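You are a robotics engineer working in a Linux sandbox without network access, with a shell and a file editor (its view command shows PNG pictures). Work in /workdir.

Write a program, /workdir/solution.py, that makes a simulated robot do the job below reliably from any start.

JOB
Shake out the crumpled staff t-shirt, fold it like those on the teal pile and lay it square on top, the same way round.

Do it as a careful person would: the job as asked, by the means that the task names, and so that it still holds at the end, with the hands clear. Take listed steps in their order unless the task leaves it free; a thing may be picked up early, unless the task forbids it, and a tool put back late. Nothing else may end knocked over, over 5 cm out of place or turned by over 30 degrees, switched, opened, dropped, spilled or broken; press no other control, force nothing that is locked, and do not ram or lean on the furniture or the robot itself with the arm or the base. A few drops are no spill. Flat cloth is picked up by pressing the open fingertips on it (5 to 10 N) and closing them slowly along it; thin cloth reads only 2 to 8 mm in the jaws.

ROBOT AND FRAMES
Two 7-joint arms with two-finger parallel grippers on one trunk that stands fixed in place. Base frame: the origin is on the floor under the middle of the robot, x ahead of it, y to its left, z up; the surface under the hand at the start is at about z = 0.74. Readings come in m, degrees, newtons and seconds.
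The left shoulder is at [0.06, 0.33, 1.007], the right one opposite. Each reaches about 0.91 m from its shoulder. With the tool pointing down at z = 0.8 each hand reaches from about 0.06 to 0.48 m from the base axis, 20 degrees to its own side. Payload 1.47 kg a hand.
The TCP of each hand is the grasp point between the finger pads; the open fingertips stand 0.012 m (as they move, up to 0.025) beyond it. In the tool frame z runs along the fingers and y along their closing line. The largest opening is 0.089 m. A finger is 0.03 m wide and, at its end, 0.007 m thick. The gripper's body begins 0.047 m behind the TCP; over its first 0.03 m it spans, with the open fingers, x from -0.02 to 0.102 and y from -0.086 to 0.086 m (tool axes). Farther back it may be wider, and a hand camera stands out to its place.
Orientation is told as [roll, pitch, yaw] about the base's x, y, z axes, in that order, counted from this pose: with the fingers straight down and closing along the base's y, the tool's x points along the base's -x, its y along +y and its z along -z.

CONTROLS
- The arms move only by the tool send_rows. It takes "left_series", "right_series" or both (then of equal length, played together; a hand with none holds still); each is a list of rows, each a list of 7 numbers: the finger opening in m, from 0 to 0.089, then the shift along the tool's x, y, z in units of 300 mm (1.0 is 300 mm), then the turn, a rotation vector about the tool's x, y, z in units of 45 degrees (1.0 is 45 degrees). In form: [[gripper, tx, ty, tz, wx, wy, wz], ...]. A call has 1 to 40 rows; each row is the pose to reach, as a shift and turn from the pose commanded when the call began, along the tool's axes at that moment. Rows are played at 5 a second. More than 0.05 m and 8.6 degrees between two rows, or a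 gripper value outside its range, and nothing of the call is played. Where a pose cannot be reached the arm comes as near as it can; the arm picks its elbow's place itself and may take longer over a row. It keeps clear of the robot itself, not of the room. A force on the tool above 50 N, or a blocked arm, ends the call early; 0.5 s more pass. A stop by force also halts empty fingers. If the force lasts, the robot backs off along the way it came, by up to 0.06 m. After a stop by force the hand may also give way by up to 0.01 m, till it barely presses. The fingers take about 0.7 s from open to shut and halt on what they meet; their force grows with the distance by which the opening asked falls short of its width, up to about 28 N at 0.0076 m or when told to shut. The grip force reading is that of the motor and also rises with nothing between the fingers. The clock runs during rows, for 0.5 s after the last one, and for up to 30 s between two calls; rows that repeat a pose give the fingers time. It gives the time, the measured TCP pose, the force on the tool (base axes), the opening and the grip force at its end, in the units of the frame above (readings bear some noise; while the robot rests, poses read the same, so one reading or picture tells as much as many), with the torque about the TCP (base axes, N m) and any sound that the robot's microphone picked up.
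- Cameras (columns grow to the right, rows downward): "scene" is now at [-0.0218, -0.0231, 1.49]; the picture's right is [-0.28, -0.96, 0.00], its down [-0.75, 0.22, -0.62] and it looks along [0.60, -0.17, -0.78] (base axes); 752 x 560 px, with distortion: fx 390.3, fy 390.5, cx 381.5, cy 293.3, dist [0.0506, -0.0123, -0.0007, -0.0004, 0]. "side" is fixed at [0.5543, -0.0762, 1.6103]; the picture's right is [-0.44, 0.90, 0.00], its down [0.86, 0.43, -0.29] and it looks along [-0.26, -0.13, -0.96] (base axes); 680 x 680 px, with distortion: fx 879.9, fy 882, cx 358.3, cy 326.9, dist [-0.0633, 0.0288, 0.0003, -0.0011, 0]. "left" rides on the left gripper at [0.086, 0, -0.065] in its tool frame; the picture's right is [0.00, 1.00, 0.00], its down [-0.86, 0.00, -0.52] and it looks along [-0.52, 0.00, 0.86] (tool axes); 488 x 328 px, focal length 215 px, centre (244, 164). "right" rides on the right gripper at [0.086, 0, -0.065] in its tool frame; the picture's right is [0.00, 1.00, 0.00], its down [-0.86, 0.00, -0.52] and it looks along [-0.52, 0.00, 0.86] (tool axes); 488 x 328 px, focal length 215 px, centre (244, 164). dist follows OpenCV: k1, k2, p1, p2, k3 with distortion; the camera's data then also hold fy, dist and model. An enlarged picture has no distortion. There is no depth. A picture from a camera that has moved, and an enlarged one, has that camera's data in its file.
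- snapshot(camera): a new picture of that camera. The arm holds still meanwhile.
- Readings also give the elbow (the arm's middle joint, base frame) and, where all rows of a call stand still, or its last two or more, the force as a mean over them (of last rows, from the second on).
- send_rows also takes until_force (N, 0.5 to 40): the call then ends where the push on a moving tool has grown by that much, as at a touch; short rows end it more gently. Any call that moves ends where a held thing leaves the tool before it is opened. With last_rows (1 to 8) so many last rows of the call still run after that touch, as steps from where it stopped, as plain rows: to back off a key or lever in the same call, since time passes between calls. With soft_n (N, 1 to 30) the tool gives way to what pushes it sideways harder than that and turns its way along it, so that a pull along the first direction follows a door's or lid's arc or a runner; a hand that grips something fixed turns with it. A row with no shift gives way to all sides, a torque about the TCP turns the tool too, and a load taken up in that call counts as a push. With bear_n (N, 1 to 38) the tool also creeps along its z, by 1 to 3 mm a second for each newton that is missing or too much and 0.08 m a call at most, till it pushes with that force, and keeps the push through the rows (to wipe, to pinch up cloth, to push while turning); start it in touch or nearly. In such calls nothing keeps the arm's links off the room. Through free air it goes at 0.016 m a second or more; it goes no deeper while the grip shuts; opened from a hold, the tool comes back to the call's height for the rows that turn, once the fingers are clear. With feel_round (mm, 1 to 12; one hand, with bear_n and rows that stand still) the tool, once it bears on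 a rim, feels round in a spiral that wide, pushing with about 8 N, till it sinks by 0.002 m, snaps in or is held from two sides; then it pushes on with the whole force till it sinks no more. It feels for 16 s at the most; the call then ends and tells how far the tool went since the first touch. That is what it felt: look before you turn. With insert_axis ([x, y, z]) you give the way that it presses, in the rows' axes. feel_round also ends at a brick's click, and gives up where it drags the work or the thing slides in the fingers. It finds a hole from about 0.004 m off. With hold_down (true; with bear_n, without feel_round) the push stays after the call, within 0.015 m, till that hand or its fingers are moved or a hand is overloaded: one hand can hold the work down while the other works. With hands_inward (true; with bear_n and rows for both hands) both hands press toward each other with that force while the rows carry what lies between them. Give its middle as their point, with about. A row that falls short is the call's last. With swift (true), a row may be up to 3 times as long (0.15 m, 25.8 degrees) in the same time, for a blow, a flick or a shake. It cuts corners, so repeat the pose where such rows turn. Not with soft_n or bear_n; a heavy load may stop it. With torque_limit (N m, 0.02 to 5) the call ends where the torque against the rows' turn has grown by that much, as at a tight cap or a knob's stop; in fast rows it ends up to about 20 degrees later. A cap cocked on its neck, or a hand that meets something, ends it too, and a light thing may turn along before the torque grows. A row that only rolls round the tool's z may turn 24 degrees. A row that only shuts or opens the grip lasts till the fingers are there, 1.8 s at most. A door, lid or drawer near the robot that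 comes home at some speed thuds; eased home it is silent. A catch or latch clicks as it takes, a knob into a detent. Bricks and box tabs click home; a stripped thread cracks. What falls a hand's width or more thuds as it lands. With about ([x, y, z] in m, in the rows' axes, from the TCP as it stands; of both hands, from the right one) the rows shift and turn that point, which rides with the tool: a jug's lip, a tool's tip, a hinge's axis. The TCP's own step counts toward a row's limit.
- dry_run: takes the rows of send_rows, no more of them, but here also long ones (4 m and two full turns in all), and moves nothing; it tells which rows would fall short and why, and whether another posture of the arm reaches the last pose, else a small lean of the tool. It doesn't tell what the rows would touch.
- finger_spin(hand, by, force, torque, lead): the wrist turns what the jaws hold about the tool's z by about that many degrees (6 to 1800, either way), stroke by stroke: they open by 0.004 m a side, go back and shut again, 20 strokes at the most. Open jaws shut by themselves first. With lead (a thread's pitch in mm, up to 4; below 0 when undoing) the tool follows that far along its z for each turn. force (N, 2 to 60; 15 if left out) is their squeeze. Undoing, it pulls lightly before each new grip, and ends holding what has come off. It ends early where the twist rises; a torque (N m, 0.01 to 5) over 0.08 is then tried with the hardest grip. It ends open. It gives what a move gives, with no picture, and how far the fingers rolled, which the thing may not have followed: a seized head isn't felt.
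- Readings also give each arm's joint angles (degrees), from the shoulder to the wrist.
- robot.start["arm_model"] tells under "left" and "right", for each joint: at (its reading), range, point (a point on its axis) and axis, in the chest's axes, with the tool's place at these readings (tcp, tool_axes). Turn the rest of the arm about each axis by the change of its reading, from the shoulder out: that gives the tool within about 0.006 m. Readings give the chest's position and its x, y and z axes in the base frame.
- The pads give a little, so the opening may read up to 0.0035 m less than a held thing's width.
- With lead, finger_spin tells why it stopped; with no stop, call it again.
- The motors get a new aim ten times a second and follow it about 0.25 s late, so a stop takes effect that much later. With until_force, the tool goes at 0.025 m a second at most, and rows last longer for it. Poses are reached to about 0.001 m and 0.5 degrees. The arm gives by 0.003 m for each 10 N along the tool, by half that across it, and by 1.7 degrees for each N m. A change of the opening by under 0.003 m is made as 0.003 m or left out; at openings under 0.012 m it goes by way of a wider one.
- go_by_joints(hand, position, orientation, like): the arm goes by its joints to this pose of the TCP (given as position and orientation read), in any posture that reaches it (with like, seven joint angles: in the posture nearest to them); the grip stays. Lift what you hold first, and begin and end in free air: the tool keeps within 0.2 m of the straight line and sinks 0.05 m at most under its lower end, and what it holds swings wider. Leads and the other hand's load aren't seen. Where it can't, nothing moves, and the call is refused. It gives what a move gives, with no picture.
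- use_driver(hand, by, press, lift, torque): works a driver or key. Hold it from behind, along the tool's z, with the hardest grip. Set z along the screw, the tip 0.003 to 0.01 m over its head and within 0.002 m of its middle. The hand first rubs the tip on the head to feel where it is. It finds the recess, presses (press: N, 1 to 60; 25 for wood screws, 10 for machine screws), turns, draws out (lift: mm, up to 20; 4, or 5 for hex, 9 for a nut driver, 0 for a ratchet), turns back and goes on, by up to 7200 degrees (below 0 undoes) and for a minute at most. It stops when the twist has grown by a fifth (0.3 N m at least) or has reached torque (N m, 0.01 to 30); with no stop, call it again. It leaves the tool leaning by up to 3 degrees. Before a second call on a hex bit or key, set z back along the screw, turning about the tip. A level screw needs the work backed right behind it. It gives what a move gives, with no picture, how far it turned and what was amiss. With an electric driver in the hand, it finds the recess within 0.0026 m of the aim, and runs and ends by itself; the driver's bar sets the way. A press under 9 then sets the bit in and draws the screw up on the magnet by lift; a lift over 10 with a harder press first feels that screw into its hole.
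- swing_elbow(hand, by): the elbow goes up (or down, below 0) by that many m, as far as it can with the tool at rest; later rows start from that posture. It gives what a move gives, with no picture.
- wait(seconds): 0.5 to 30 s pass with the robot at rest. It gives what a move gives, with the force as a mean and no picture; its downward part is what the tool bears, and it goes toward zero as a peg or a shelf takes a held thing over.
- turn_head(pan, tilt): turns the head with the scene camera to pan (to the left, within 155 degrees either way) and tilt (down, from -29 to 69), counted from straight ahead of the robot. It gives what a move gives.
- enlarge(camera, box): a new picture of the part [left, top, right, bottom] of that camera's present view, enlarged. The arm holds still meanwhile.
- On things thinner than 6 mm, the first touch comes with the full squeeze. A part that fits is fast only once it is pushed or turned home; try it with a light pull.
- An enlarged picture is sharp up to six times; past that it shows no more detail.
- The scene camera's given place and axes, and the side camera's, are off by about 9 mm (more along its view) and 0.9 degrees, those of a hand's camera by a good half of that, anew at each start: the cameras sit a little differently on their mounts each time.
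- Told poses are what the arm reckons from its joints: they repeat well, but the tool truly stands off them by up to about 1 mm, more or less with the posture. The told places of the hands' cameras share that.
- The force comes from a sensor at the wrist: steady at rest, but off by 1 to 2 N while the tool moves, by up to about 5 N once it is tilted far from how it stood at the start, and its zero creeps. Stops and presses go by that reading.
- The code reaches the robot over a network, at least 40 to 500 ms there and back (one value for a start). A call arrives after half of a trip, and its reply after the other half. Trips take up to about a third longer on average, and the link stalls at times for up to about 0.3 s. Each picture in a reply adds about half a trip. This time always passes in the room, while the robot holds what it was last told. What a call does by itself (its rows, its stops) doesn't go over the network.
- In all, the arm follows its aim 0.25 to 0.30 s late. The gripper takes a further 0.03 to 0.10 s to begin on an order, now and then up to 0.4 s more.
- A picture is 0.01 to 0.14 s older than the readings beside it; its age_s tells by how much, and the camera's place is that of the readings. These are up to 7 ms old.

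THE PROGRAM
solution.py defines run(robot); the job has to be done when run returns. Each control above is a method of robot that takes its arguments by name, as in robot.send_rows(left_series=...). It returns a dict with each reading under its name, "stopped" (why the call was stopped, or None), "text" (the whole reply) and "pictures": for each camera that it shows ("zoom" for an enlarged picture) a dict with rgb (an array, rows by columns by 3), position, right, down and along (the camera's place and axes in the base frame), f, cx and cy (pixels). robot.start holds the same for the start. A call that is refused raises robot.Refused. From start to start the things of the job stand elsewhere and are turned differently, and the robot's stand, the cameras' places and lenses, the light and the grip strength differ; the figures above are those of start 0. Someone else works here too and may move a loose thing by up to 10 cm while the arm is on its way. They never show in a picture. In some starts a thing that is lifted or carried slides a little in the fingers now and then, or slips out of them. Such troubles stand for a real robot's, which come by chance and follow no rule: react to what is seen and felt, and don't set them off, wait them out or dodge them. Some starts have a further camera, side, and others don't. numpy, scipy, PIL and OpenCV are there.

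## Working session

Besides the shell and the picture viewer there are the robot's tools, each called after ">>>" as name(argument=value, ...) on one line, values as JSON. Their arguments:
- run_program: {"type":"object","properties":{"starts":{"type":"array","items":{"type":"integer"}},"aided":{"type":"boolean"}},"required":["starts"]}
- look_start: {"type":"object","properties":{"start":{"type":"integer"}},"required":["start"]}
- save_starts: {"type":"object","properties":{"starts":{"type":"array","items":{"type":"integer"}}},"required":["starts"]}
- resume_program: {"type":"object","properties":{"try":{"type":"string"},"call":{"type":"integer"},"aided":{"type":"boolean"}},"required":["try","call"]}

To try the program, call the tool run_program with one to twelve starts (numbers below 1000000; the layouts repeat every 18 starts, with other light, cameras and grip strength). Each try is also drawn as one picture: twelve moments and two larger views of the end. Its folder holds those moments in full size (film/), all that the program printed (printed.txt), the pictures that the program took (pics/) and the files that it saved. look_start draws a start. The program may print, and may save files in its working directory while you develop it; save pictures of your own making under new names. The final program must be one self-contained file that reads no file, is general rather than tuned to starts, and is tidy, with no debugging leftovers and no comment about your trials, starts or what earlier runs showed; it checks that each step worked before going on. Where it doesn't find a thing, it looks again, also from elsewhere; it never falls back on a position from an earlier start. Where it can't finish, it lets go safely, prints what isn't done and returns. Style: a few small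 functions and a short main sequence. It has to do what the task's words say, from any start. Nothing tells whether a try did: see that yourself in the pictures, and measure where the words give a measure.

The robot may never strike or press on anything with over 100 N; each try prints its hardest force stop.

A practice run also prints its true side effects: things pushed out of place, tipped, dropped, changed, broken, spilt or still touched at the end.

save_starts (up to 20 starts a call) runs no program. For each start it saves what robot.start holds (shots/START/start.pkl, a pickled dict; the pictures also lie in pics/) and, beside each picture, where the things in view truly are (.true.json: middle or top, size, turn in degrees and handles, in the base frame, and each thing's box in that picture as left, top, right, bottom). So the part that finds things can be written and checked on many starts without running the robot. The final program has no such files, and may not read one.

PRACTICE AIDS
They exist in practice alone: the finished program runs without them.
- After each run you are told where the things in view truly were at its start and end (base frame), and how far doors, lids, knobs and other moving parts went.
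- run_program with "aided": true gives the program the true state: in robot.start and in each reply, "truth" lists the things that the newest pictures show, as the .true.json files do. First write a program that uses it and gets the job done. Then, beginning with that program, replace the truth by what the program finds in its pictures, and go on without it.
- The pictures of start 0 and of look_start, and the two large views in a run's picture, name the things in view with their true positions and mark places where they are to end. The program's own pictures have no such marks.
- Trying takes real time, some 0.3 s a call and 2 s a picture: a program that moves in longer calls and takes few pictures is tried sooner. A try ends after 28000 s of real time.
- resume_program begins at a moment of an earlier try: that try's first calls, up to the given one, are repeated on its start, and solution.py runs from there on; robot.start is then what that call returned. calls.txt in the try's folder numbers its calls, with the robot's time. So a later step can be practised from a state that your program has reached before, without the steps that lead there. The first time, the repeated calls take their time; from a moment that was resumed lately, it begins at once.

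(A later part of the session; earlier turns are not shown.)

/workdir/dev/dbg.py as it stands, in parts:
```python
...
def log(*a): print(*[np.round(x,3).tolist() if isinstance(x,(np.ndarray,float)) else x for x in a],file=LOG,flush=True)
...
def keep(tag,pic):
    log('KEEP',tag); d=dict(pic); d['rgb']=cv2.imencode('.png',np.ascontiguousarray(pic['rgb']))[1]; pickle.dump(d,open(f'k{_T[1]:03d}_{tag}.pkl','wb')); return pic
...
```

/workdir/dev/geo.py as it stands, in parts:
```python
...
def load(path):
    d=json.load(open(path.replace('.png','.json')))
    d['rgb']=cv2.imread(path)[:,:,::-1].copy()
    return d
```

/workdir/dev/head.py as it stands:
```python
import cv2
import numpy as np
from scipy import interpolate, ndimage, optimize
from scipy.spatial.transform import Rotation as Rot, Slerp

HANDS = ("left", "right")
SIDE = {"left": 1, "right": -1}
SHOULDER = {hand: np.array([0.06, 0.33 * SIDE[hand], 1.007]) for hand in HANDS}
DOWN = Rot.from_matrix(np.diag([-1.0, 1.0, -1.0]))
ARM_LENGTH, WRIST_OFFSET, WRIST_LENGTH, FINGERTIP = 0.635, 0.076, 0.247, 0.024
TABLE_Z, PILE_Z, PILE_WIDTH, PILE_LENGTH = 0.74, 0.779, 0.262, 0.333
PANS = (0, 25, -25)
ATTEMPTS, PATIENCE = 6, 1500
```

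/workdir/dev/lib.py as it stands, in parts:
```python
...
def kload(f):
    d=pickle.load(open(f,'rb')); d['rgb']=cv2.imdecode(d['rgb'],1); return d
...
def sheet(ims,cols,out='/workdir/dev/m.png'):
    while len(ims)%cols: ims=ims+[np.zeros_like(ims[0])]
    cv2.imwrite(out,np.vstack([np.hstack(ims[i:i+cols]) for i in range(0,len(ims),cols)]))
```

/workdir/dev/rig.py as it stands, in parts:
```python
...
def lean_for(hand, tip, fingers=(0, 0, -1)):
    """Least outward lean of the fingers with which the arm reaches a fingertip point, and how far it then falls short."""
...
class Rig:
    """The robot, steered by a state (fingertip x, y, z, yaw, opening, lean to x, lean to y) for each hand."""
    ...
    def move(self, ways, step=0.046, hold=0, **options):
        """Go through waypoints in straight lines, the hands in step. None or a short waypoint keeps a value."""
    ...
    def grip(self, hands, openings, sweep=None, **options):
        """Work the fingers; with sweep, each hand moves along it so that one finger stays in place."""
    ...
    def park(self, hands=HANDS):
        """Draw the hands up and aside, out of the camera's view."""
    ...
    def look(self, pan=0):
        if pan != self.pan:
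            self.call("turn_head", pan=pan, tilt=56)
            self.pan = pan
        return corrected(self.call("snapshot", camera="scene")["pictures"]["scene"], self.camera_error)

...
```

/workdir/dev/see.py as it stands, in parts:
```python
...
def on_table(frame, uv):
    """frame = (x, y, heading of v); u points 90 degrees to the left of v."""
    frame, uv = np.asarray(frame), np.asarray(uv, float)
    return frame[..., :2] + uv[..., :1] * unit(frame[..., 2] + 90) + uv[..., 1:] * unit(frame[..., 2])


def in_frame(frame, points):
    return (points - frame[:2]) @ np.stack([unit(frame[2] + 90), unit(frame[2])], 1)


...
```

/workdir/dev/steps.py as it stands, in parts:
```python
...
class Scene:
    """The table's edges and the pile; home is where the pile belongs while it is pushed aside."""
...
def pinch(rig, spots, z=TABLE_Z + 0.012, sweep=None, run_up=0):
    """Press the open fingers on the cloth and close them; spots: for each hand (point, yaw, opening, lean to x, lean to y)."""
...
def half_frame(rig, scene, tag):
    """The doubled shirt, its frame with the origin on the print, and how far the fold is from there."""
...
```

View /workdir/dev/m.png

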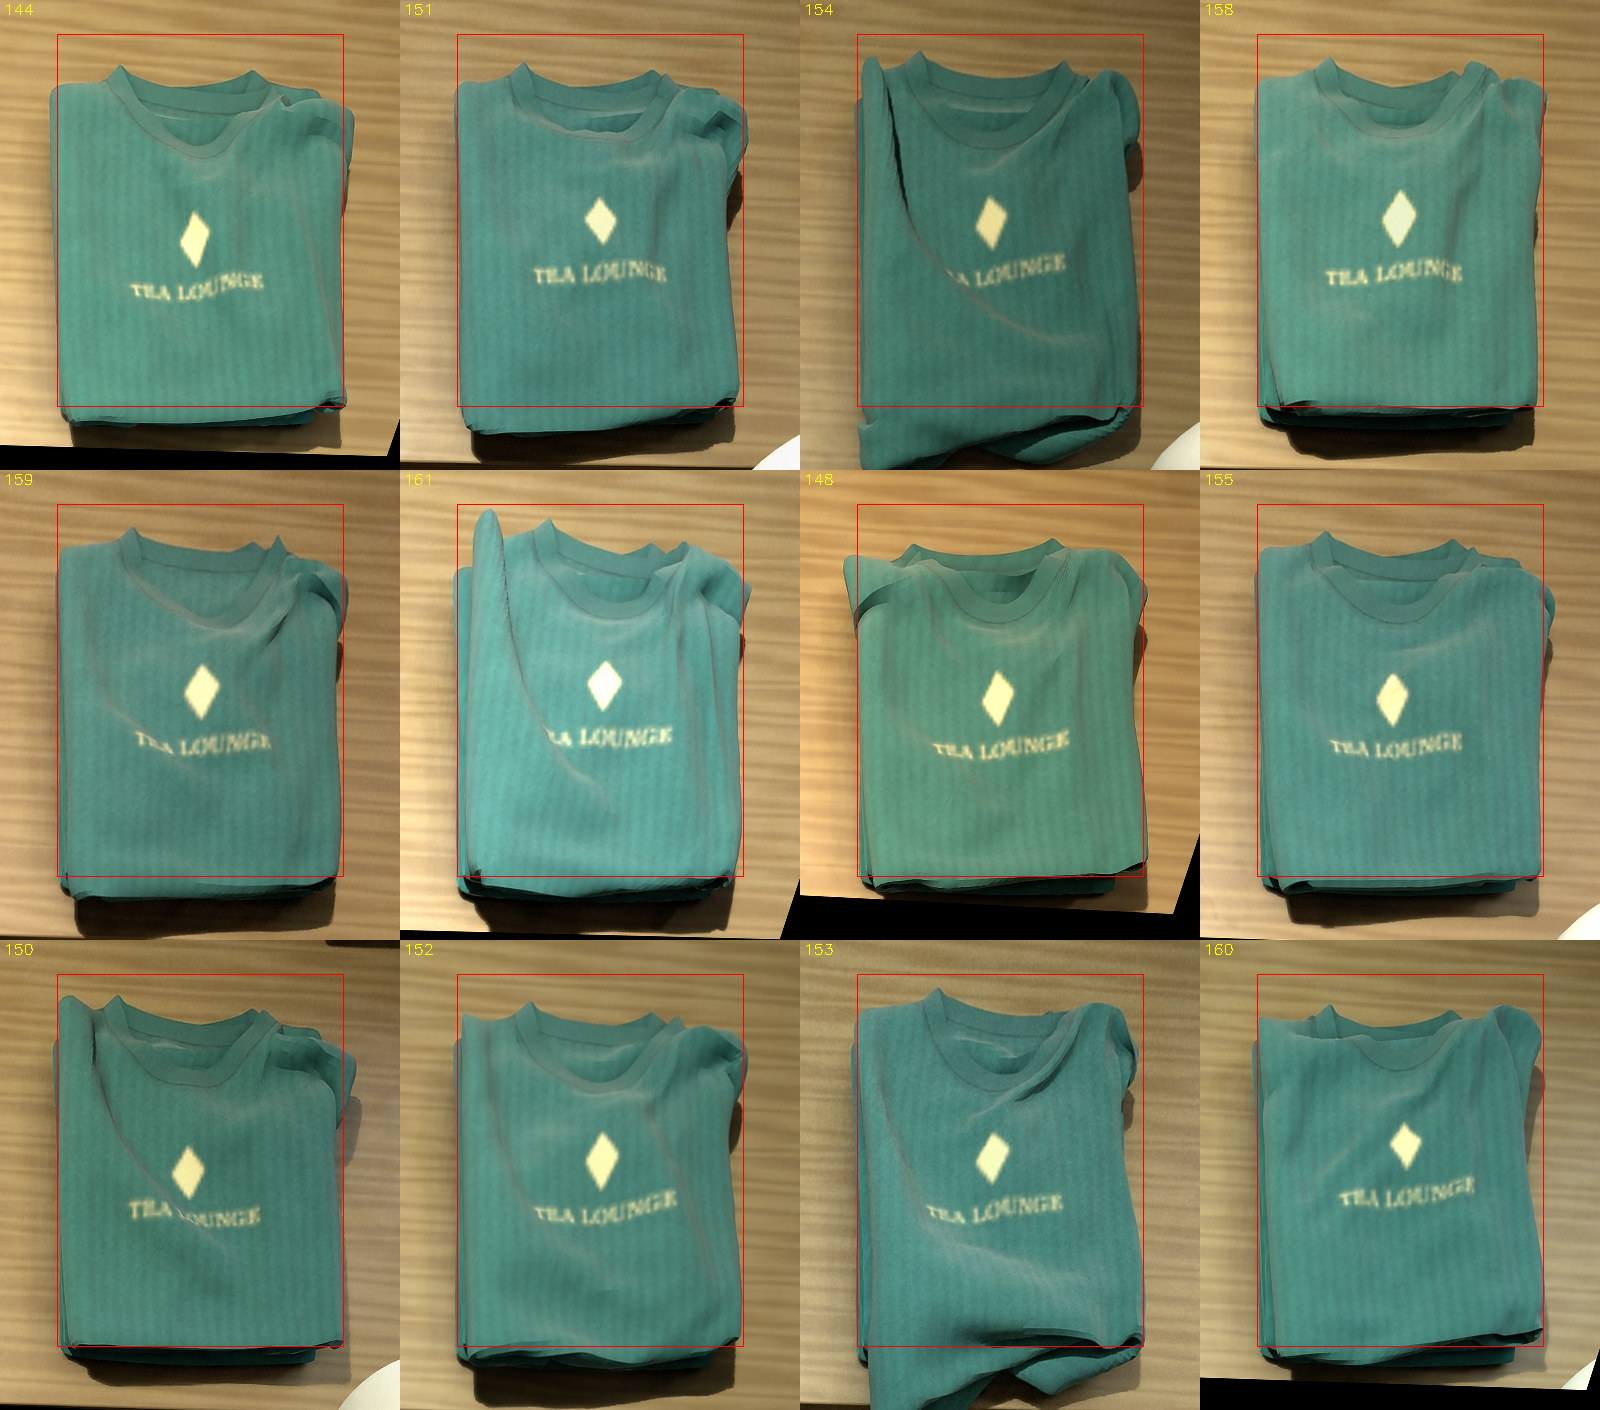

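```bash
cd /workdir && cat > /tmp/w/pf.py <<'E'
exec(open('/workdir/dev/lib.py').read())
for d in sorted(glob.glob(f'/workdir/runs/{sys.argv[1]}_*')):
    L=open(d+'/log.txt').read()
    m=re.search('KEEP done',L)
    if not m: continue
    H=L[:m.start()]; fr=np.array(eval(re.findall(r'^pile (\[.*?\])',H,re.M)[-1]))
    O=re.findall(r'OTHER (.*?) (\[.*?\]) (\S+)',H)[-2:]
    print(d[-3:],fr.round(3),[(o[0][:14],(in_frame(fr,np.array(eval(o[1]))[:2])*(1,-1)*1000).round().tolist(),o[2]) for o in O], re.findall(r'^print (.*)',H,re.M)[-1], re.findall(r'^line .* (\S+)$',H,re.M)[-1], re.findall(r'^near grip (\S+)',H,re.M))
E
python3 /tmp/w/pf.py 018; ls runs/018_start153; grep -n "line\|near grip" -A3 runs/018_start153/log.txt | cut -c1-220 | head -40
```

```text
144 [  0.456  -0.195 181.79 ] [('folded teal t-', [379.0, 7.0], '-89.0'), ('folded teal t-', [388.0, 13.0], '-91.0')] 0.182 [0.183, 0.19] 2.0 0.089 ['0.006', '0.006']
148 [ 4.36000e-01 -1.78000e-01  1.81902e+02] [('folded teal t-', [245.0, -19.0], '-89.0'), ('folded teal t-', [254.0, -13.0], '-91.0')] 0.184 [0.186, 0.187] 0.164 0.089 ['0.007', '0.007']
150 [ 4.1300e-01 -1.7900e-01  1.8179e+02] [('folded teal t-', [45.0, 11.0], '-89.0'), ('folded teal t-', [54.0, 16.0], '-91.0')] 0.183 [0.19, 0.189] 0.142 0.089 ['0.007', '0.007']
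151 [  0.454  -0.197 180.895] [('folded teal t-', [377.0, 15.0], '-89.0'), ('folded teal t-', [385.0, 21.0], '-91.0')] 0.181 [0.184, 0.187] 3.0 0.089 ['0.006', '0.006']
152 [  0.556  -0.231 181.343] [('folded teal t-', [343.0, 11.0], '-89.0'), ('folded teal t-', [351.0, 17.0], '-91.0')] 0.186 [0.182, 0.19] 1.284 0.089 ['0.004', '0.004']
153 [  0.507  -0.216 181.789] [('folded teal t-', [308.0, 8.0], '-89.0'), ('folded teal t-', [317.0, 14.0], '-91.0')] 0.186 [0.18, 0.184] 0.284 0.089 ['0.007', '0.007']
154 [ 4.28000e-01 -1.79000e-01  1.81342e+02] [('folded teal t-', [145.0, -6.0], '-89.0'), ('folded teal t-', [153.0, -1.0], '-91.0')] 0.186 [0.18, 0.178] 4.5 0.089 ['0.004', '0.004']
155 [ 4.37000e-01 -1.79000e-01  1.81342e+02] [('folded teal t-', [345.0, -20.0], '-89.0'), ('folded teal t-', [353.0, -14.0], '-91.0')] 0.184 [0.18, 0.187] 0.284 0.089 ['0.007', '0.007']
158 [  0.507  -0.214 180.895] [('folded teal t-', [310.0, 13.0], '-89.0'), ('folded teal t-', [318.0, 19.0], '-91.0')] 0.183 [0.186, 0.187] 0.5 0.089 ['0.004', '0.004']
159 [  0.554  -0.225 181.79 ] [('folded teal t-', [300.0, 12.0], '-89.0'), ('folded teal t-', [308.0, 17.0], '-91.0')] 0.182 [0.182, 0.188] 0.784 0.089 ['0.007', '0.007']
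160 [ 4.26000e-01 -1.80000e-01  1.81342e+02] [('folded teal t-', [144.0, -4.0], '-89.0'), ('folded teal t-', [152.0, 1.0], '-91.0')] 0.188 [0.193, 0.194] 2.358 0.089 ['0.005', '0.005']
161 [  0.56   -0.23  180.895] [('folded teal t-', [344.0, 10.0], '-89.0'), ('folded teal t-', [352.0, 15.0], '-91.0')] 0.186 [0.172, 0.18] -3.432 0.089 ['0.004', '0.004']
calls.txt
film
film.png
k012_scene.pkl
k013_take.pkl
k021_take.pkl
k034_lay.pkl
k035_take.pkl
k050_lay.pkl
k051_flat.pkl
k065_half.pkl
k072_pushed.pkl
k088_done.pkl
k089_dz.pkl
k091_exc.pkl
k093_exc.pkl
k095_exc.pkl
k115_cleared.pkl
k122_end.pkl
k123_take.pkl
k132_exc.pkl
k133_take.pkl
k141_exc.pkl
log.txt
pics
printed.txt
solution.py
120:line [0.512, 0.233, 180.716] [0.325, 0.093] [0.684, 0.115] 0.089
121-73 send_rows 217.1 r7 | l [0.361, 0.092, 0.878] F[0.3, 0.4, -0.3] o0.0487 | r [0.651, 0.114, 0.877] F[0.1, 0.2, -0.1] o0.0864  J [-40, -42, 71, 15, 45, 17]
122-74 go_by_joints 218.8 r2 | l [0.361, 0.092, 0.878] F[-0.1, 0.2, -0.4] o0.0487 | r [0.651, 0.114, 0.877] F[-0.2, 0.2, -0.3] o0.0864  J [0, -14, 37, 16, 45, 17]
123-75 send_rows 221.1 r11 | l [0.336, 0.093, 0.757] F[0.2, 0.2, -0.3] o0.0487 | r [0.651, 0.115, 0.756] F[0.0, 0.1, -0.3] o0.0864  J [-1, 2, 41, 15, 57, 20]
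--
125:near grip 0.007
126:near grip 0.007
127-77 send_rows 225.8 r33 | l [0.336, 0.093, 0.797] F[0.3, 0.8, -0.9] o0.0065 | r [0.607, 0.125, 0.79] F[0.1, 0.0, -0.1] o0.0036  J [0, -6, 42, 15, 47, 22]
128-78 send_rows 230.0 r48 | l [0.335, 0.095, 1.299] F[0.5, 0.4, -1.1] o0.006 | r [0.611, 0.101, 1.285] F[-0.7, 0.1, -0.2] o0.0036  J [6, -21, 7, 12, 14, 20]
129-79 send_rows 233.2 r29 | l [0.333, 0.092, 1.299] F[0.0, 0.3, -1.4] o0.006 | r [0.61, 0.102, 1.289] F[-0.6, 0.3, -0.6] o0.0036  J [7, -21, 7, 12, 14, 21]
--
220:  File "solution.py", line 885, in run
221-    fault=do_job(g,sc,P); wind_up(g,sc); log('END',fault)
222:  File "solution.py", line 828, in do_job
223-    spread(rig, scene, hold)
224-    ~~~~~~^^^^^^^^^^^^^^^^^^
225:  File "solution.py", line 611, in spread
226-    draw_out(rig, scene)
227-    ~~~~~~~~^^^^^^^^^^^^
228:  File "solution.py", line 562, in draw_out
229-    take(rig, scene, {"right": farthest((1, rig.tip("left")))})
230-    ~~~~^^^^^^^^^^^^^^^^^^^^^^^^^^^^^^^^^^^^^^^^^^^^^^^^^^^^^^^
231:  File "solution.py", line 550, in take
232-    grasp(rig, find_spots)
233-    ~~~~~^^^^^^^^^^^^^^^^^
234:  File "solution.py", line 537, in grasp
235-    spots = find_spots(deeper)
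236:  File "solution.py", line 548, in find_spots
237-    _, mask = scene.shirt(rig, "take")
238-              ~~~~~~~~~~~^^^^^^^^^^^^^
239:  File "solution.py", line 468, in shirt
240-    for pic in map(rig.look, PANS):
241-               ~~~^^^^^^^^^^^^^^^^
242:  File "solution.py", line 404, in look
243-    return corrected(self.call("snapshot", camera="scene")["pictures"]["scene"], self.camera_error)
244-                     ~~~~~~~~~^^^^^^^^^^^^^^^^^^^^^^^^^^^^
245:  File "solution.py", line 860, in _dcall
246-    LIMIT[0]=1e9; raise TimeUp()
247-                  ^^^^^^^^^^^^^^
248-<run_path>.TimeUp
```

```bash
cd /workdir && cat dev/hf.py; python3 dev/hf.py 018 "[144,151,154,158,159,161,148,155,150,152,153,160]"
```

```text
"""hf.py RUN starts: half folds in the fold's frame, with true hem corners"""
exec(open('/workdir/dev/lib.py').read())
run,starts=sys.argv[1],eval(sys.argv[2]); ims=[]
for s in starts:
    try: pic=kf(run,s,'pushed')
    except IndexError: continue
    L=open(f'/workdir/runs/{run}_start{s}/log.txt').read()
    m=re.findall(r'^line (\[.*?\]) (\[.*?\]) (\[.*?\])',L,re.M)[-1]; fr,a,b=[np.array(eval(x)) for x in m]
    v0=in_frame(fr,a)[1]; r=0.0015
    v,u=np.meshgrid(np.arange(v0-0.4,v0+0.03,r),np.arange(-0.39,0.39,r),indexing='ij')
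    P=on_table(fr,np.stack([u,v],-1)); uv=project(pic,np.concatenate([P,np.full(P.shape[:2]+(1,),0.746)],-1)).astype(np.float32)
    im=cv2.remap(np.ascontiguousarray(pic['rgb']),uv,None,cv2.INTER_CUBIC)[:,:,::-1].copy()
    T=re.findall(r'TRUE (\[\[.*?\]\]) (\[.*?\])',L[:L.rindex('KEEP pushed')])
    if T:
        q=in_frame(fr,np.array(eval(T[-1][0])+[eval(T[-1][1])])[:,:2]); print(s,'hem L,R',np.round(v0-q[:2,1],3),'neck',round(v0-q[4,1],3),'B',round(np.linalg.norm(a-b),3),'u',np.round(q[[0,1,4],0],3))
        for p in q: cv2.circle(im,(int((p[0]+0.39)/r),int((p[1]-v0+0.4)/r)),2,(0,0,255),-1)
    cv2.putText(im,str(s),(3,14),0,0.5,(0,255,255),1); ims.append(im)
sheet(ims,3)
144 hem L,R [0.302 0.274] neck 0.351 B 0.344 u [-0.235  0.205  0.001]
151 hem L,R [0.303 0.284] neck 0.351 B 0.348 u [-0.234  0.223 -0.003]
154 hem L,R [0.301 0.256] neck 0.359 B 0.356 u [-0.192  0.251 -0.009]
158 hem L,R [0.29  0.269] neck 0.355 B 0.349 u [-0.241  0.203  0.001]
159 hem L,R [0.293 0.271] neck 0.357 B 0.353 u [-0.218  0.201  0.007]
161 hem L,R [0.283 0.293] neck 0.359 B 0.355 u [-0.233  0.217  0.019]
148 hem L,R [0.283 0.292] neck 0.356 B 0.346 u [-0.25   0.211  0.004]
155 hem L,R [0.293 0.271] neck 0.355 B 0.346 u [-0.222  0.204  0.001]
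150 hem L,R [0.299 0.27 ] neck 0.36 B 0.347 u [-0.242  0.191 -0.002]
152 hem L,R [0.293 0.273] neck 0.364 B 0.357 u [-0.244  0.193  0.003]
153 hem L,R [0.289 0.281] neck 0.361 B 0.36 u [-0.218  0.22   0.016]
160 hem L,R [0.291 0.273] neck 0.366 B 0.36 u [-0.225  0.216  0.003]
```

View /workdir/dev/m.png

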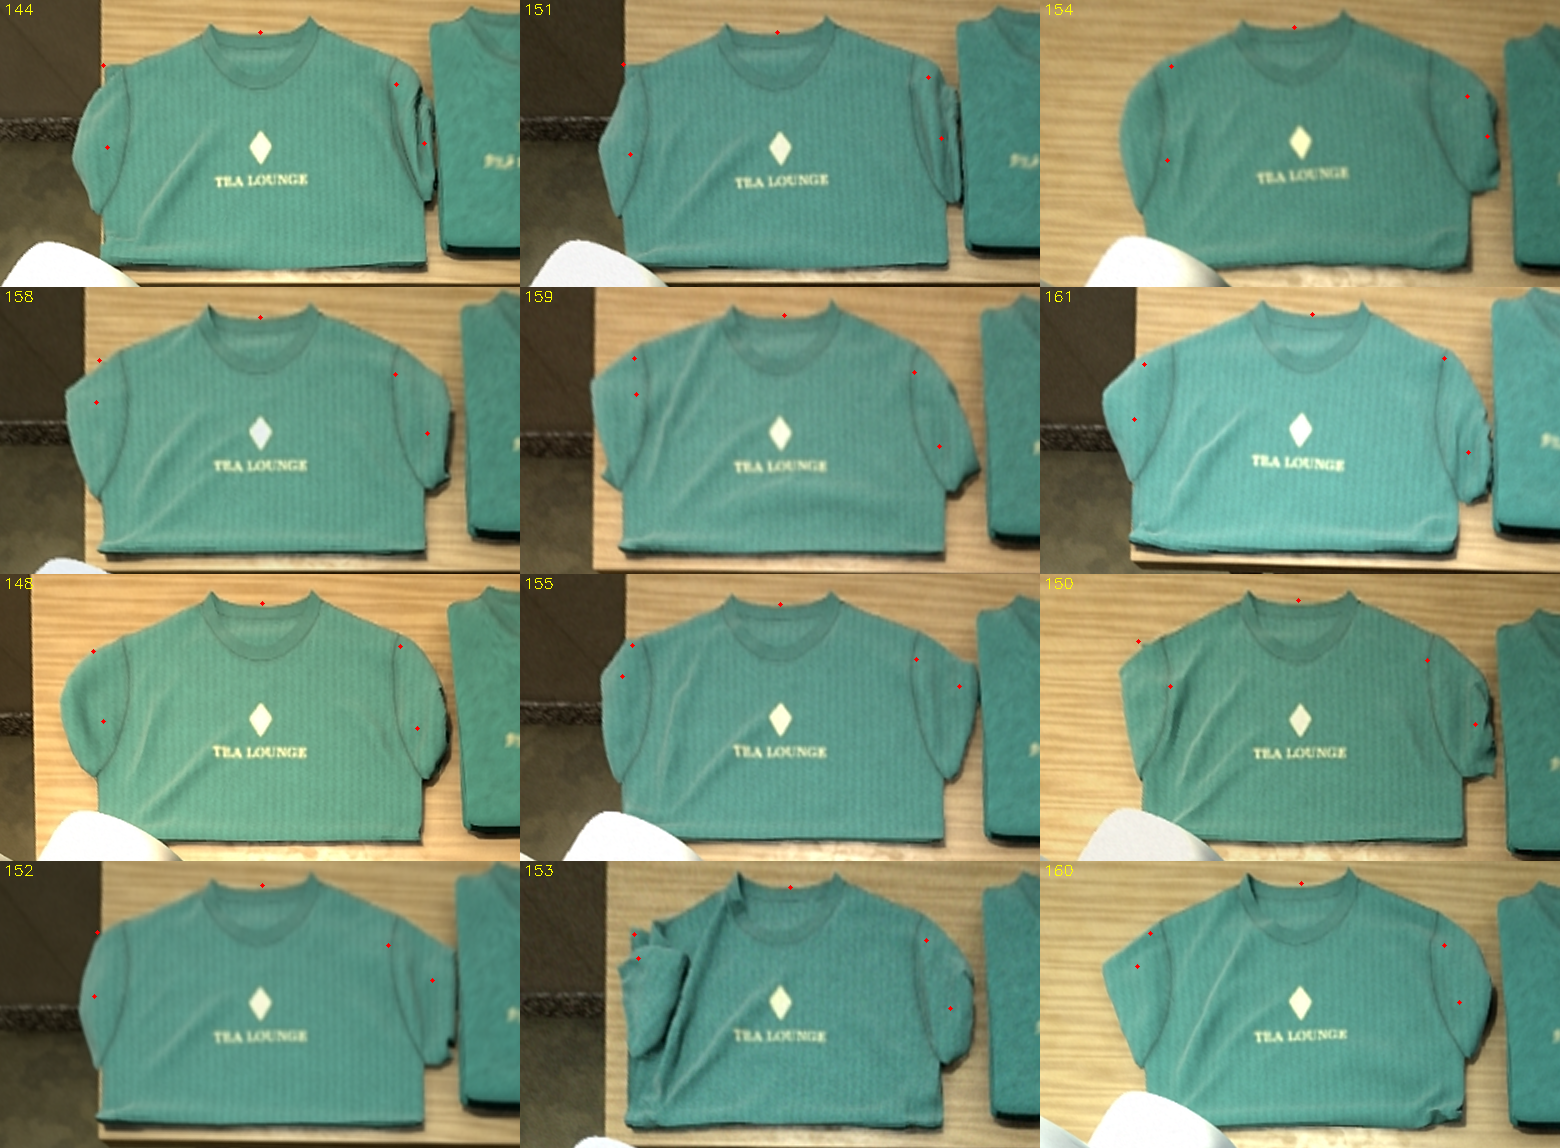

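```bash
cd /workdir && grep -n "OTHER\|^pile\|^nopile\|KEEP\|returned" runs/018_start151/log.txt | cut -c1-200 | tail -32; tail -30 runs/018_start151/printed.txt; python3 - <<'E'
import json,glob
f=sorted(glob.glob('/workdir/shots/*/pics/*scene.true.json')+glob.glob('/workdir/shots/*/*scene.true.json'))[0]
print(f); print(open(f).read()[:3000])
E
```

```text
29:   OTHER folded teal t-shirt [0.475, -0.574, 0.769] -89.0
30:   OTHER folded teal t-shirt [0.481, -0.582, 0.749] -91.0
31:pile [0.458, -0.575, 179.105] 0.332
32:KEEP take
42:   OTHER folded teal t-shirt [0.475, -0.574, 0.769] -89.0
43:   OTHER folded teal t-shirt [0.481, -0.582, 0.749] -91.0
44:pile [0.459, -0.575, 179.552] 0.332
45:KEEP take
62:   OTHER folded teal t-shirt [0.475, -0.574, 0.769] -89.0
63:   OTHER folded teal t-shirt [0.481, -0.582, 0.749] -91.0
64:pile [0.459, -0.575, 179.552] 0.332
65:KEEP lay
69:   OTHER folded teal t-shirt [0.475, -0.574, 0.769] -89.0
70:   OTHER folded teal t-shirt [0.481, -0.582, 0.749] -91.0
71:pile [0.459, -0.575, 179.44] 0.331
72:KEEP flat
90:   OTHER folded teal t-shirt [0.475, -0.574, 0.769] -89.0
91:   OTHER folded teal t-shirt [0.481, -0.582, 0.749] -91.0
92:pile [0.459, -0.575, 179.105] 0.332
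93:KEEP half
103:pile [0.454, -0.197, 180.895] 0.333
106:pile [0.454, -0.197, 180.895] 0.333
107:KEEP pushed
130:KEEP done
132:KEEP dz
144:   OTHER folded teal t-shirt [0.47, -0.576, 0.769] -90.0
145:   OTHER folded teal t-shirt [0.476, -0.575, 0.749] -91.0
146:KEEP end
147:returned [0.0, 0.005]
151:   OTHER folded teal t-shirt [0.47, -0.576, 0.769] -90.0
152:   OTHER folded teal t-shirt [0.476, -0.575, 0.749] -91.0
154:KEEP ez
/workdir/shots/0/pics/000_scene.true.json
{"time_s": 0.0, "things": [{"name": "teal staff t-shirt", "centre": [0.521, -0.181, 0.782], "corners": [[0.631, -0.249, 0.751], [0.539, -0.031, 0.748], [0.463, -0.035, 0.747], [0.423, -0.268, 0.763]], "top_z": 0.869, "own_corners": [[0.524, -0.118, 0.742], [0.443, -0.135, 0.741], [0.524, -0.253, 0.741], [0.488, -0.032, 0.741]], "lies_open": 0.13, "neck": [0.547, -0.191, 0.747], "box": [319, 257, 433, 354]}]}
```

```bash
cd /workdir && cat > /tmp/w/hem.py <<'E'
exec(open('/workdir/dev/lib.py').read())
for d in sorted(glob.glob(f'/workdir/runs/{sys.argv[1]}_*')):
    L=open(d+'/log.txt').read()
    i=L.index('KEEP flat'); T=re.findall(r'TRUE (\[\[.*?\]\]) (\[.*?\])',L[:i])[-1]
    fr=np.array(eval(re.findall(r'^hem (\[.*?\])',L[i:],re.M)[0]))
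    q=in_frame(fr,np.array(eval(T[0])+[eval(T[1])])[:,:2])
    j=L.index('KEEP half'); T2=re.findall(r'TRUE (\[\[.*?\]\]) (\[.*?\])',L[:j])[-1]
    m=re.findall(r'^line (\[.*?\]) (\[.*?\]) (\[.*?\])',L,re.M)[0]; f2,a,b=[np.array(eval(x)) for x in m]; v0=in_frame(f2,a)[1]
    P=np.array(eval(T2[0])+[eval(T2[1])]); q2=in_frame(f2,P[:,:2]); q2[:,1]=v0-q2[:,1]
    print(d[-3:],'flat',(q[[0,1,4]]*1000).round().astype(int).tolist(),'half',(q2[[0,1,4]]*1000).round().astype(int).tolist(),P[:2,2])
E
python3 /tmp/w/hem.py 018; sed -n 66,80p runs/018_start152/calls.txt | cut -c1-150; grep -n "^camera\|^scene\|KEEP pushed\|^pile" runs/018_start152/log.txt | head -14; grep -n "KEEP pushed" -B12 -A25 runs/018_start152/log.txt | cut -c1-200 | head -60
```

```text
144 flat [[-232, 683], [239, 688], [5, 360]] half [[-235, 302], [204, 275], [1, 351]] [0.742 0.742]
148 flat [[-223, 683], [238, 688], [10, 359]] half [[-250, 283], [211, 292], [4, 356]] [0.748 0.742]
150 flat [[-239, 686], [241, 685], [-18, 203]] half [[-242, 299], [191, 270], [-2, 360]] [0.742 0.742]
151 flat [[-241, 679], [240, 688], [-4, 361]] half [[-234, 303], [224, 285], [-3, 351]] [0.742 0.742]
152 flat [[-222, 679], [240, 684], [-3, 372]] half [[-244, 293], [193, 273], [3, 364]] [0.742 0.742]
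153 flat [[-220, 679], [246, 687], [-17, 365]] half [[-218, 289], [220, 281], [16, 361]] [0.755 0.742]
154 flat [[-232, 683], [241, 681], [-11, 376]] half [[-192, 301], [251, 256], [-9, 359]] [0.742 0.742]
155 flat [[-236, 677], [241, 685], [-8, 397]] half [[-222, 293], [204, 271], [1, 355]] [0.742 0.742]
158 flat [[-220, 686], [241, 689], [1, 359]] half [[-241, 290], [203, 269], [1, 355]] [0.742 0.741]
159 flat [[-228, 683], [234, 675], [-12, 388]] half [[-218, 293], [201, 271], [7, 357]] [0.742 0.742]
160 flat [[-223, 662], [235, 682], [-7, 350]] half [[-225, 291], [216, 273], [3, 366]] [0.744 0.742]
161 flat [[-229, 676], [230, 675], [40, 280]] half [[-233, 283], [217, 293], [19, 359]] [0.746 0.742]
66 184.6 s send_rows
67 188.4 s send_rows
68 189.6 s send_rows
69 193.4 s send_rows
70 198.3 s send_rows
71 200.4 s go_by_joints
72 200.5 s snapshot
73 200.6 s enlarge
74 202.6 s send_rows
75 202.6 s snapshot
76 204.1 s turn_head
77 204.2 s snapshot
78 205.9 s turn_head
79 206.0 s snapshot
80 211.5 s send_rows
19:camera [0.0, 0.003, -0.004, -0.001, 0.001, 0.002] 0.285 4
24:scene [0.557, -0.578, 179.888] [0, 0] 0.346 1.042 0.449
27:pile [0.557, -0.578, 179.888] 0.331
38:pile [0.557, -0.578, 179.888] 0.333
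56:pile [0.557, -0.578, 179.888] 0.331
61:pile [0.557, -0.578, 179.888] 0.331
80:pile [0.557, -0.578, 179.888] 0.333
90:pile [0.556, -0.231, 181.343] 0.33
93:pile [0.556, -0.231, 181.343] 0.33
94:KEEP pushed
123:pile [0.561, -0.243, 182.683] 0.336
155:pile [0.556, -0.231, 180.893] 0.329
168:pile [0.557, -0.583, 179.214] 0.327
179:pile [0.557, -0.583, 179.55] 0.327
82-print 0.186 [0.18, 0.19] 0.873
83-51 send_rows 140.2 r2 | l [0.22, 0.6, 1.079] F[-0.1, 0.0, 0.4] o0.0497 | r [0.57, -0.765, 0.896] F[0.1, -0.3, 0.0] o0.0888  J [-59, -31, 0, -44, 44, 7]
84-52 send_rows 142.4 r1 | l [0.22, 0.6, 1.079] F[0.1, 0.1, 0.3] o0.0497 | r [0.569, -0.763, 0.732] F[-0.1, 0.0, -0.1] o0.0888  J [-59, -31, 0, -43, 54, 5]
85-53 send_rows 146.4 r7 | l [0.22, 0.6, 1.079] F[0.1, 0.1, 0.3] o0.0497 | r [0.57, -0.387, 0.732] F[-0.7, -1.0, 0.5] o0.0888  J [-59, -31, 0, -16, 27, 10]
86-54 send_rows 148.1 r3 | l [0.22, 0.6, 1.079] F[0.0, 0.3, 0.3] o0.0497 | r [0.568, -0.408, 0.893] F[-0.5, 0.1, -0.8] o0.0888  J [-59, -31, 0, -19, 11, 10]
87-55 send_rows 151.8 r2 | l [0.22, 0.6, 1.079] F[-0.3, 0.2, 0.5] o0.0497 | r [0.221, -0.599, 1.08] F[-0.1, 0.0, -0.2] o0.0504  J [-59, -31, 0, -32, -33, -18]
88-56 snapshot 151.8 r1 | l [0.22, 0.6, 1.079] F[-0.3, 0.2, 0.5] o0.0497 | r [0.221, -0.599, 1.08] F[-0.1, 0.0, -0.2] o0.0504  J [-59, -31, 0, -32, -33, -18]
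89-   TRUE [[0.651, 0.449, 0.742], [0.637, 0.012, 0.742], [0.585, -0.054, 0.75], [0.555, 0.453, 0.74]] [0.725, 0.203, 0.742] 0.52 0.765 C [[0.623, -0.089, 0.755], [0.651, 0.449, 0.742], [0.364, 0.442,
90-pile [0.556, -0.231, 181.343] 0.33
91-57 snapshot 151.8 r1 | l [0.22, 0.6, 1.079] F[-0.3, 0.2, 0.5] o0.0497 | r [0.221, -0.599, 1.08] F[-0.1, 0.0, -0.2] o0.0504  J [-59, -31, 0, -32, -33, -18]
92-   TRUE [[0.651, 0.449, 0.742], [0.637, 0.012, 0.742], [0.585, -0.054, 0.75], [0.555, 0.453, 0.74]] [0.725, 0.203, 0.742] 0.52 0.765 C [[0.623, -0.089, 0.755], [0.651, 0.449, 0.742], [0.364, 0.442,
93-pile [0.556, -0.231, 181.343] 0.33
94:KEEP pushed
95-print 0.186 [0.182, 0.19] 1.284
96-line [0.548, 0.204, 180.716] [0.363, 0.064] [0.719, 0.086] 0.089
97-58 send_rows 157.4 r4 | l [0.375, 0.063, 0.879] F[0.0, 0.2, -0.1] o0.0497 | r [0.688, 0.084, 0.876] F[0.1, -0.3, -0.2] o0.0883  J [-46, -39, 77, 15, 50, 13]
98-59 go_by_joints 159.8 r2 | l [0.376, 0.064, 0.878] F[0.1, 0.2, 0.7] o0.0497 | r [0.688, 0.084, 0.876] F[0.1, -0.2, -0.2] o0.0883  J [35, -6, 4, 15, 50, 13]
99-60 send_rows 161.8 r10 | l [0.373, 0.064, 0.756] F[0.0, 0.1, 0.3] o0.0497 | r [0.686, 0.087, 0.756] F[0.1, -0.2, -0.3] o0.0883  J [34, 9, 5, 15, 61, 16]
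100-61 send_rows 165.0 r37 | l [0.375, 0.064, 0.745] F[0.9, 1.3, 7.3] o0.0041 | r [0.646, 0.096, 0.754] F[1.0, -1.6, 10.0] o0.006  J [34, 11, 5, 14, 54, 19]
101-near grip 0.004
102-near grip 0.004
103-62 send_rows 167.5 r30 | l [0.373, 0.064, 0.796] F[0.5, 0.4, -0.1] o0.0041 | r [0.643, 0.097, 0.79] F[-0.2, -0.1, -0.4] o0.0048  J [34, 3, 5, 14, 50, 18]
104-63 send_rows 170.7 r43 | l [0.386, 0.063, 1.298] F[3.3, 0.4, 0.0] o0.0041 | r [0.659, 0.069, 1.285] F[-1.2, 0.1, -2.0] o0.0048  J [32, -10, -9, 9, 16, 20]
105-64 send_rows 173.0 r35 | l [0.383, 0.064, 1.3] F[3.1, 0.1, -0.1] o0.0041 | r [0.659, 0.07, 1.289] F[-1.5, -0.2, -0.5] o0.0048  J [31, -11, -8, 12, 16, 17]
106-65 send_rows 176.6 r40 | l [0.395, -0.319, 1.278] F[4.1, 0.8, 0.5] o0.0036 | r [0.669, -0.313, 1.267] F[-2.2, -0.1, -0.7] o0.0048  J [46, 16, 12, -29, 19, 7]
107-66 send_rows 184.6 r106 | l [0.394, -0.356, 0.8] F[1.4, 0.3, 0.8] o0.0036 | r [0.669, -0.328, 0.8] F[-0.2, 0.9, 0.5] o0.0048  J [58, 55, 5, -13, 41, 2]
108-67 send_rows 188.4 r67 | l [0.394, -0.356, 0.8] F[1.0, 0.7, 1.1] o0.0036 | r [0.706, -0.324, 0.794] F[-0.5, 0.0, -0.2] o0.0749  J [58, 55, 5, -12, 49, 3]
109-68 send_rows 189.6 r14 | l [0.394, -0.356, 0.8] F[0.7, -0.3, 1.1] o0.0295 | r [0.706, -0.324, 0.794] F[-0.3, 0.2, -0.1] o0.0749  J [58, 55, 5, -12, 49, 3]
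110-69 send_rows 193.4 r17 | l [0.397, 0.047, 1.001] F[0.9, 0.2, 0.9] o0.0295 | r [0.706, -0.352, 1.0] F[0.1, -0.1, 0.0] o0.0744  J [37, -16, -5, -17, 35, 4]
111-70 send_rows 198.3 r5 | l [0.219, 0.6, 1.079] F[0.2, 0.0, 0.3] o0.0509 | r [0.22, -0.6, 1.079] F[-0.2, 0.2, -0.3] o0.0497  J [7, -48, -39, -39, -32, -14]
112-71 go_by_joints 200.4 r4 | l [0.219, 0.599, 1.079] F[0.4, 0.0, 0.4] o0.0509 | r [0.22, -0.599, 1.079] F[-0.2, 0.0, -0.3] o0.0497  J [-59, -31, 0, -39, -32, -14]
113-72 snapshot 200.4 r2 | l [0.219, 0.599, 1.079] F[0.4, 0.0, 0.4] o0.0509 | r [0.22, -0.599, 1.079] F[-0.2, 0.0, -0.3] o0.0497  J [-59, -31, 0, -39, -32, -14]
114-   TRUE [[0.6, -0.218, 0.79], [0.643, -0.286, 0.789], [0.601, -0.227, 0.799], [0.611, -0.286, 0.78]] [0.723, -0.234, 0.781] 0.28 0.823 C [[0.69, -0.377, 0.785], [0.712, -0.089, 0.799], [0.372, -0.
115-KEEP done
116-73 enlarge 200.4 r2 | l [0.219, 0.599, 1.079] F[0.4, 0.0, 0.4] o0.0509 | r [0.22, -0.599, 1.079] F[-0.2, 0.0, -0.3] o0.0497  J [-59, -31, 0, -39, -32, -14]
117-KEEP dz
118-flaw [0.0, -0.012] 7.657 [-0.147, 0.146, -0.195, 0.172]
119-SETBACK the shirt does not lie square on the pile
```

```bash
cd /workdir && cat dev/mk.sh; cat /tmp/w/t.py; cat dev/fake.py | head -120; nproc
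```

```text
#!/bin/bash
cd /workdir; cat "$@" > /workdir/solution.py; python3 -m py_compile solution.py; date
exec(open('/workdir/dev/fake2.py').read())
S.PILE.update({14:(.525,-.574),15:(.575,-.574)})
for k in eval(sys.argv[1]):
    r=fake.Fake(k); px,py=S.PILE[k]; chk=Check(); old=watch(chk); S.Rig.wall=px+0.465
    S.calibrate=lambda g: None; S.layout=lambda r: k
    def init(s,rig):
        s.top=0.779; s.pile=np.array([px-0.015,py,180.]); s.size=np.array([0.264,0.335]); s.near,s.far,s.left=px-0.23,px+0.47,py+1.024
        s.home=None; global SC; SC=s
    S.Scene.__init__=init
    S.Scene.find_pile=lambda s,p: True
    xe=px-0.235; yc=py+0.572; end=max(xe+0.45,0.8)
    def rect(fr,w,l): return S.on_table(np.array(fr),[(-w,-l),(w,-l),(w,l),(-w,l)])
    def seq():
        yield rect([xe+0.25,py+0.48,0],0.12,0.12); yield rect([xe+0.2,yc,0],0.3,0.06)
        d=np.array([(end+.02,yc+.38),(end+.02,yc-.38),(end-.2,yc-.15),(end-.2,yc-.24),(end-.36,yc-.24),(end-.33,yc+.1)]); yield d; yield d
        sh=S.on_table(np.array([end+0.19,yc,180]),S.EDGE); sh[:,0]=np.minimum(sh[:,0],end+0.02); yield sh; yield sh
        while 1: yield rect([max(xe+0.015,0.26)+0.17,min(-0.2+0.44,SC.left-0.25),180],0.24,0.17)
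    it=seq()
    def shirt(s,rig,tag,z=0): m=paint(next(it)); return np.where(m[...,None],[20,120,110],[200,150,100]).astype(np.float32),m
    def hf(rig,sc,tag):
        m=sc.shirt(rig,tag)[1]; return m,np.r_[S.places(m).mean(0),180],0.18
    S.half_frame=hf; S.flaw=lambda g,s: None
    S.Scene.shirt=shirt
    S.run(r); S.Rig.play=old; print(k,r.r['clock'],{a:round(float(v),3) for a,v in chk.w.items() if v<0.01 and a[0]!='base'},[l[:40] for l in open('log.txt') if l[:3] in('SET','GOO','END','ret','nex')][-3:])
"""kinematic stand-in: checks row limits only"""
import numpy as np, pickle, json
from scipy.spatial.transform import Rotation as Rot
R0=np.diag([-1.,1.,-1.])
class Fake:
    class Refused(Exception): pass
    def __init__(s,k):
        s.start=pickle.load(open(f'/workdir/shots/{k}/start.pkl','rb')); s.start['truth']=json.load(open(f'/workdir/shots/{k}/pics/000_scene.true.json'))['things']
        s.r=dict(s.start); s.r['text']=''
    def _r(s): return dict(s.r)
    def send_rows(s,left_series=None,right_series=None,swift=False,**kw):
        n=0
        for h,rows in (('left',left_series),('right',right_series)):
            if rows is None: continue
            rows=np.array(rows); n=len(rows); assert 1<=n<=40
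            p=np.vstack([[0,0,0],rows[:,1:4]*0.3]); w=Rot.from_rotvec(np.vstack([[0,0,0],rows[:,4:]*np.pi/4])); k=3 if swift else 1
            assert np.linalg.norm(np.diff(p,axis=0),axis=1).max()<=0.05*k,np.linalg.norm(np.diff(p,axis=0),axis=1)
            assert np.degrees((w[:-1].inv()*w[1:]).magnitude()).max()<=8.6*k
            Q=Rot.from_euler('xyz',s.r[h+'_orientation'],degrees=True).as_matrix()@R0
            s.r[h+'_position']=(np.array(s.r[h+'_position'])+Q@p[-1]).tolist(); s.r[h+'_orientation']=Rot.from_matrix(Q@w[-1].as_matrix()@R0.T).as_euler('xyz',degrees=True).tolist()
            s.r[h+'_opening']=max(rows[-1,0],0.004)
        s.r['clock']=round(s.r['clock']+n*0.2+0.7,1); return s._r()
    def go_by_joints(s,hand,position,orientation,like=None):
        s.r[hand+'_position']=position; s.r[hand+'_orientation']=orientation; s.r[hand+'_joint angles']=[0]*7; return s._r()
    def turn_head(s,**k): return s._r()
    def wait(s,**k): return s._r()
    def snapshot(s,camera): return s._r()
    def enlarge(s,camera,box): r=s._r(); r['pictures']={'zoom':s.r['pictures'][camera]}; return r
2
```

```bash
cd /workdir && ls runs/018_start152/film; ls runs | tail -15; python3 - <<'E'
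import pickle
d=pickle.load(open('/workdir/shots/0/start.pkl','rb'))
for j in d['arm_model']['right']['joints'] if 'joints' in d['arm_model']['right'] else d['arm_model']['right'].items(): print(j)
E
```

```text
00_0s.png
01_24s.png
02_47s.png
03_88s.png
04_125s.png
05_162s.png
06_200s.png
07_251s.png
08_301s.png
09_354s.png
10_380s.png
11_418s.png
017_start138
017_start139
017_start142
018_start144
018_start148
018_start150
018_start151
018_start152
018_start153
018_start154
018_start155
018_start158
018_start159
018_start160
018_start161
('at', [74.16, -52.81, -37.77, 122.95, -29.81, 101.49, -137.5])
('range', [[-175.0, 175.0], [-116.0, 118.0], [-175.0, 175.0], [-3.0, 181.0], [-175.0, 175.0], [-95.0, 178.0], [-175.0, 175.0]])
('point', [[0.06, -0.33, 0.0], [0.06, -0.33, 0.0], [-0.0037, -0.5546, 0.1771], [0.0341, -0.5392, 0.2102], [0.2976, -0.3499, 0.3444], [0.2976, -0.3499, 0.3444], [0.3536, -0.2984, 0.2475]])
('axis', [[0.0, 0.0, 1.0], [-0.962, 0.273, 0.0], [-0.2175, -0.7664, 0.6044], [-0.6594, 0.5719, 0.4879], [0.7221, 0.6623, 0.1997], [-0.676, 0.7369, 0.0009], [-0.0002, 0.0011, -1.0]])
('slides', [False, False, False, False, False, False, False])
('tcp', [0.3535, -0.2982, 0.0977])
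('tool_axes', [[-1.0, -0.0007, 0.0002], [-0.0007, 1.0, 0.0011], [-0.0002, 0.0011, -1.0]])
```

```bash
cd /workdir && cat > dev/res.py <<'E'

def restore(robot, camera, pile, table):
    g=Rig(robot); g.camera_error=np.array(camera); g.pan=0
    for h in HANDS: g.state[h]=np.array([0.22, 0.6*SIDE[h], 1.08, 180+30*SIDE[h], 0.05, 0, 0])
    sc=Scene.__new__(Scene); sc.pile=np.array(pile); sc.near,sc.far,sc.left=table; sc.home=None
    return g,sc
S152=([0.0, 0.003, -0.004, -0.001, 0.001, 0.002],[0.556, -0.231, 181.343],(0.346,1.042,0.449))
def lean_ahead(hand, point):
    for forward in np.arange(0, 61, 3):
        fingers = Rot.from_rotvec([0, -forward, 0], degrees=True).apply([0, 0, -1])
        if lean_for(hand, np.r_[point, TABLE_Z], fingers)[0].magnitude() < 0.02:
            break
    return forward
E
cat > dev/e15.py <<'E'
def run(robot):
    g,sc=restore(robot,*S152)
    try:
        mask, frame, fold = half_frame(g, sc, "pushed"); along=frame[2]-180
        for hand,u,d,w,fw in (('right',0.125,0.27,0.06,None),('left',-0.125,0.27,0.089,0),('left',0,0.25,0.075,30),('right',0.125,0.17,0.089,30),('left',-0.125,0.17,0.05,0),('left',0,0.12,0.06,0)):
            p=on_table(frame,(u,fold-d)); fw=lean_ahead(hand,p) if fw is None else fw
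            try:
                pinch(g,{hand:(p,180+along,w,fw,0)},TABLE_Z+0.016); a=g.reading[hand+'_opening']
                g.move({hand:[(None,None,TABLE_Z+0.05)]},step=0.025)
                print(hand,u,d,w,fw,a,g.reading[hand+'_opening'])
                keep('lift',g.look())
                g.move({hand:[(None,None,TABLE_Z+0.012)]},step=0.025)
                g.grip([hand],[0]*4+list(np.linspace(0,w,6)),bear_n=4)
            except Setback as e: print(hand,u,d,w,fw,e)
            g.move({hand:[(None,None,TABLE_Z+0.1)]})
            if hand=='right': g.park([hand])
        g.park(); keep('end',g.look())
    except Exception as e:
        log(traceback.format_exc()); print('EXC',repr(e)[:150]); keep('exc',g.look())
E
dev/mk.sh dev/head.py dev/see.py dev/rig.py dev/steps.py dev/dbg.py dev/res.py dev/e15.py
```

```text
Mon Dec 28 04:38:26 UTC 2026
```

>>> resume_program(try="018_start152", call=55, aided=true)

```text
start 152: the program ran to its end; ended at 288 s after 59 calls; force stops 0; side effects: shirt pile was pushed out of place; picture: runs/019_start152/film.png
truly, at the start (base frame, m): teal staff t-shirt middle [0.634, -0.169, 0.782], its own corners (two of the hem, then the upper outer ends) [[0.621, -0.107, 0.742], [0.547, -0.143, 0.741], [0.655, -0.238, 0.741], [0.565, -0.032, 0.741]], the middle of its top edge [0.662, -0.172, 0.748], 13% lying open
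truly, at the end (base frame, m): teal staff t-shirt middle [0.549, 0.205, 0.747], its own corners (two of the hem, then the upper outer ends) [[0.676, 0.408, 0.742], [0.658, 0.032, 0.741], [0.601, -0.038, 0.749], [0.56, 0.456, 0.723]], the middle of its top edge [0.746, 0.212, 0.754], 48% lying open
right 0.125 0.27 0.06 0 0.0067 0.0067
left -0.125 0.27 0.089 0 0.0077 0.0072
left 0 0.25 0.075 30 0.0077 0.0072
right 0.125 0.17 0.089 30 0.0096 0.0096
left -0.125 0.17 0.05 0 0.0079 0.0077
left 0 0.12 0.06 0 0.0079 0.0077
```

```bash
cd /workdir && grep "TRUE" runs/019_start152/log.txt | cut -c1-140; cat > /tmp/w/v.py <<'E'
exec(open('/workdir/dev/lib.py').read())
d=sys.argv[1]; ims=[]
for f in sorted(glob.glob(f'/workdir/runs/{d}/k*.pkl')):
    p=kload(f); im=p['rgb'][:,:,::-1].copy()
    if 'dz' not in f: im=cv2.resize(im[60:480,100:660],(560,420))
    else: im=cv2.resize(im,(560,420))
    cv2.putText(im,f.split('/')[-1],(3,14),0,0.5,(0,255,255),1); ims.append(im)
sheet(ims,3)
E
python3 /tmp/w/v.py 019_start152
```

```text
   TRUE [[0.651, 0.449, 0.742], [0.637, 0.012, 0.742], [0.585, -0.054, 0.75], [0.555, 0.453, 0.74]] [0.725, 0.203, 0.742] 0.52 0.765 C [[0.6
   TRUE [[0.663, 0.429, 0.742], [0.641, 0.038, 0.742], [0.596, -0.041, 0.75], [0.558, 0.455, 0.744]] [0.724, 0.175, 0.742] 0.49 0.804 C [[0.
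   TRUE [[0.678, 0.376, 0.742], [0.646, 0.018, 0.741], [0.594, -0.051, 0.749], [0.575, 0.444, 0.748]] [0.728, 0.213, 0.742] 0.5 0.808 C [[0.
   TRUE [[0.684, 0.407, 0.742], [0.654, 0.031, 0.741], [0.604, -0.043, 0.749], [0.574, 0.458, 0.732]] [0.736, 0.201, 0.785] 0.48 0.807 C [[0
   TRUE [[0.685, 0.408, 0.742], [0.654, 0.037, 0.741], [0.595, -0.03, 0.749], [0.573, 0.458, 0.732]] [0.737, 0.186, 0.751] 0.46 0.813 C [[0.
   TRUE [[0.671, 0.405, 0.742], [0.658, 0.032, 0.741], [0.601, -0.038, 0.749], [0.557, 0.459, 0.734]] [0.739, 0.217, 0.742] 0.46 0.805 C [[0
   TRUE [[0.676, 0.407, 0.742], [0.658, 0.033, 0.741], [0.601, -0.038, 0.749], [0.56, 0.456, 0.723]] [0.747, 0.211, 0.75] 0.47 0.806 C [[0.6
   TRUE [[0.676, 0.408, 0.742], [0.658, 0.032, 0.741], [0.601, -0.038, 0.749], [0.56, 0.456, 0.723]] [0.746, 0.212, 0.754] 0.48 0.776 C [[0.
```

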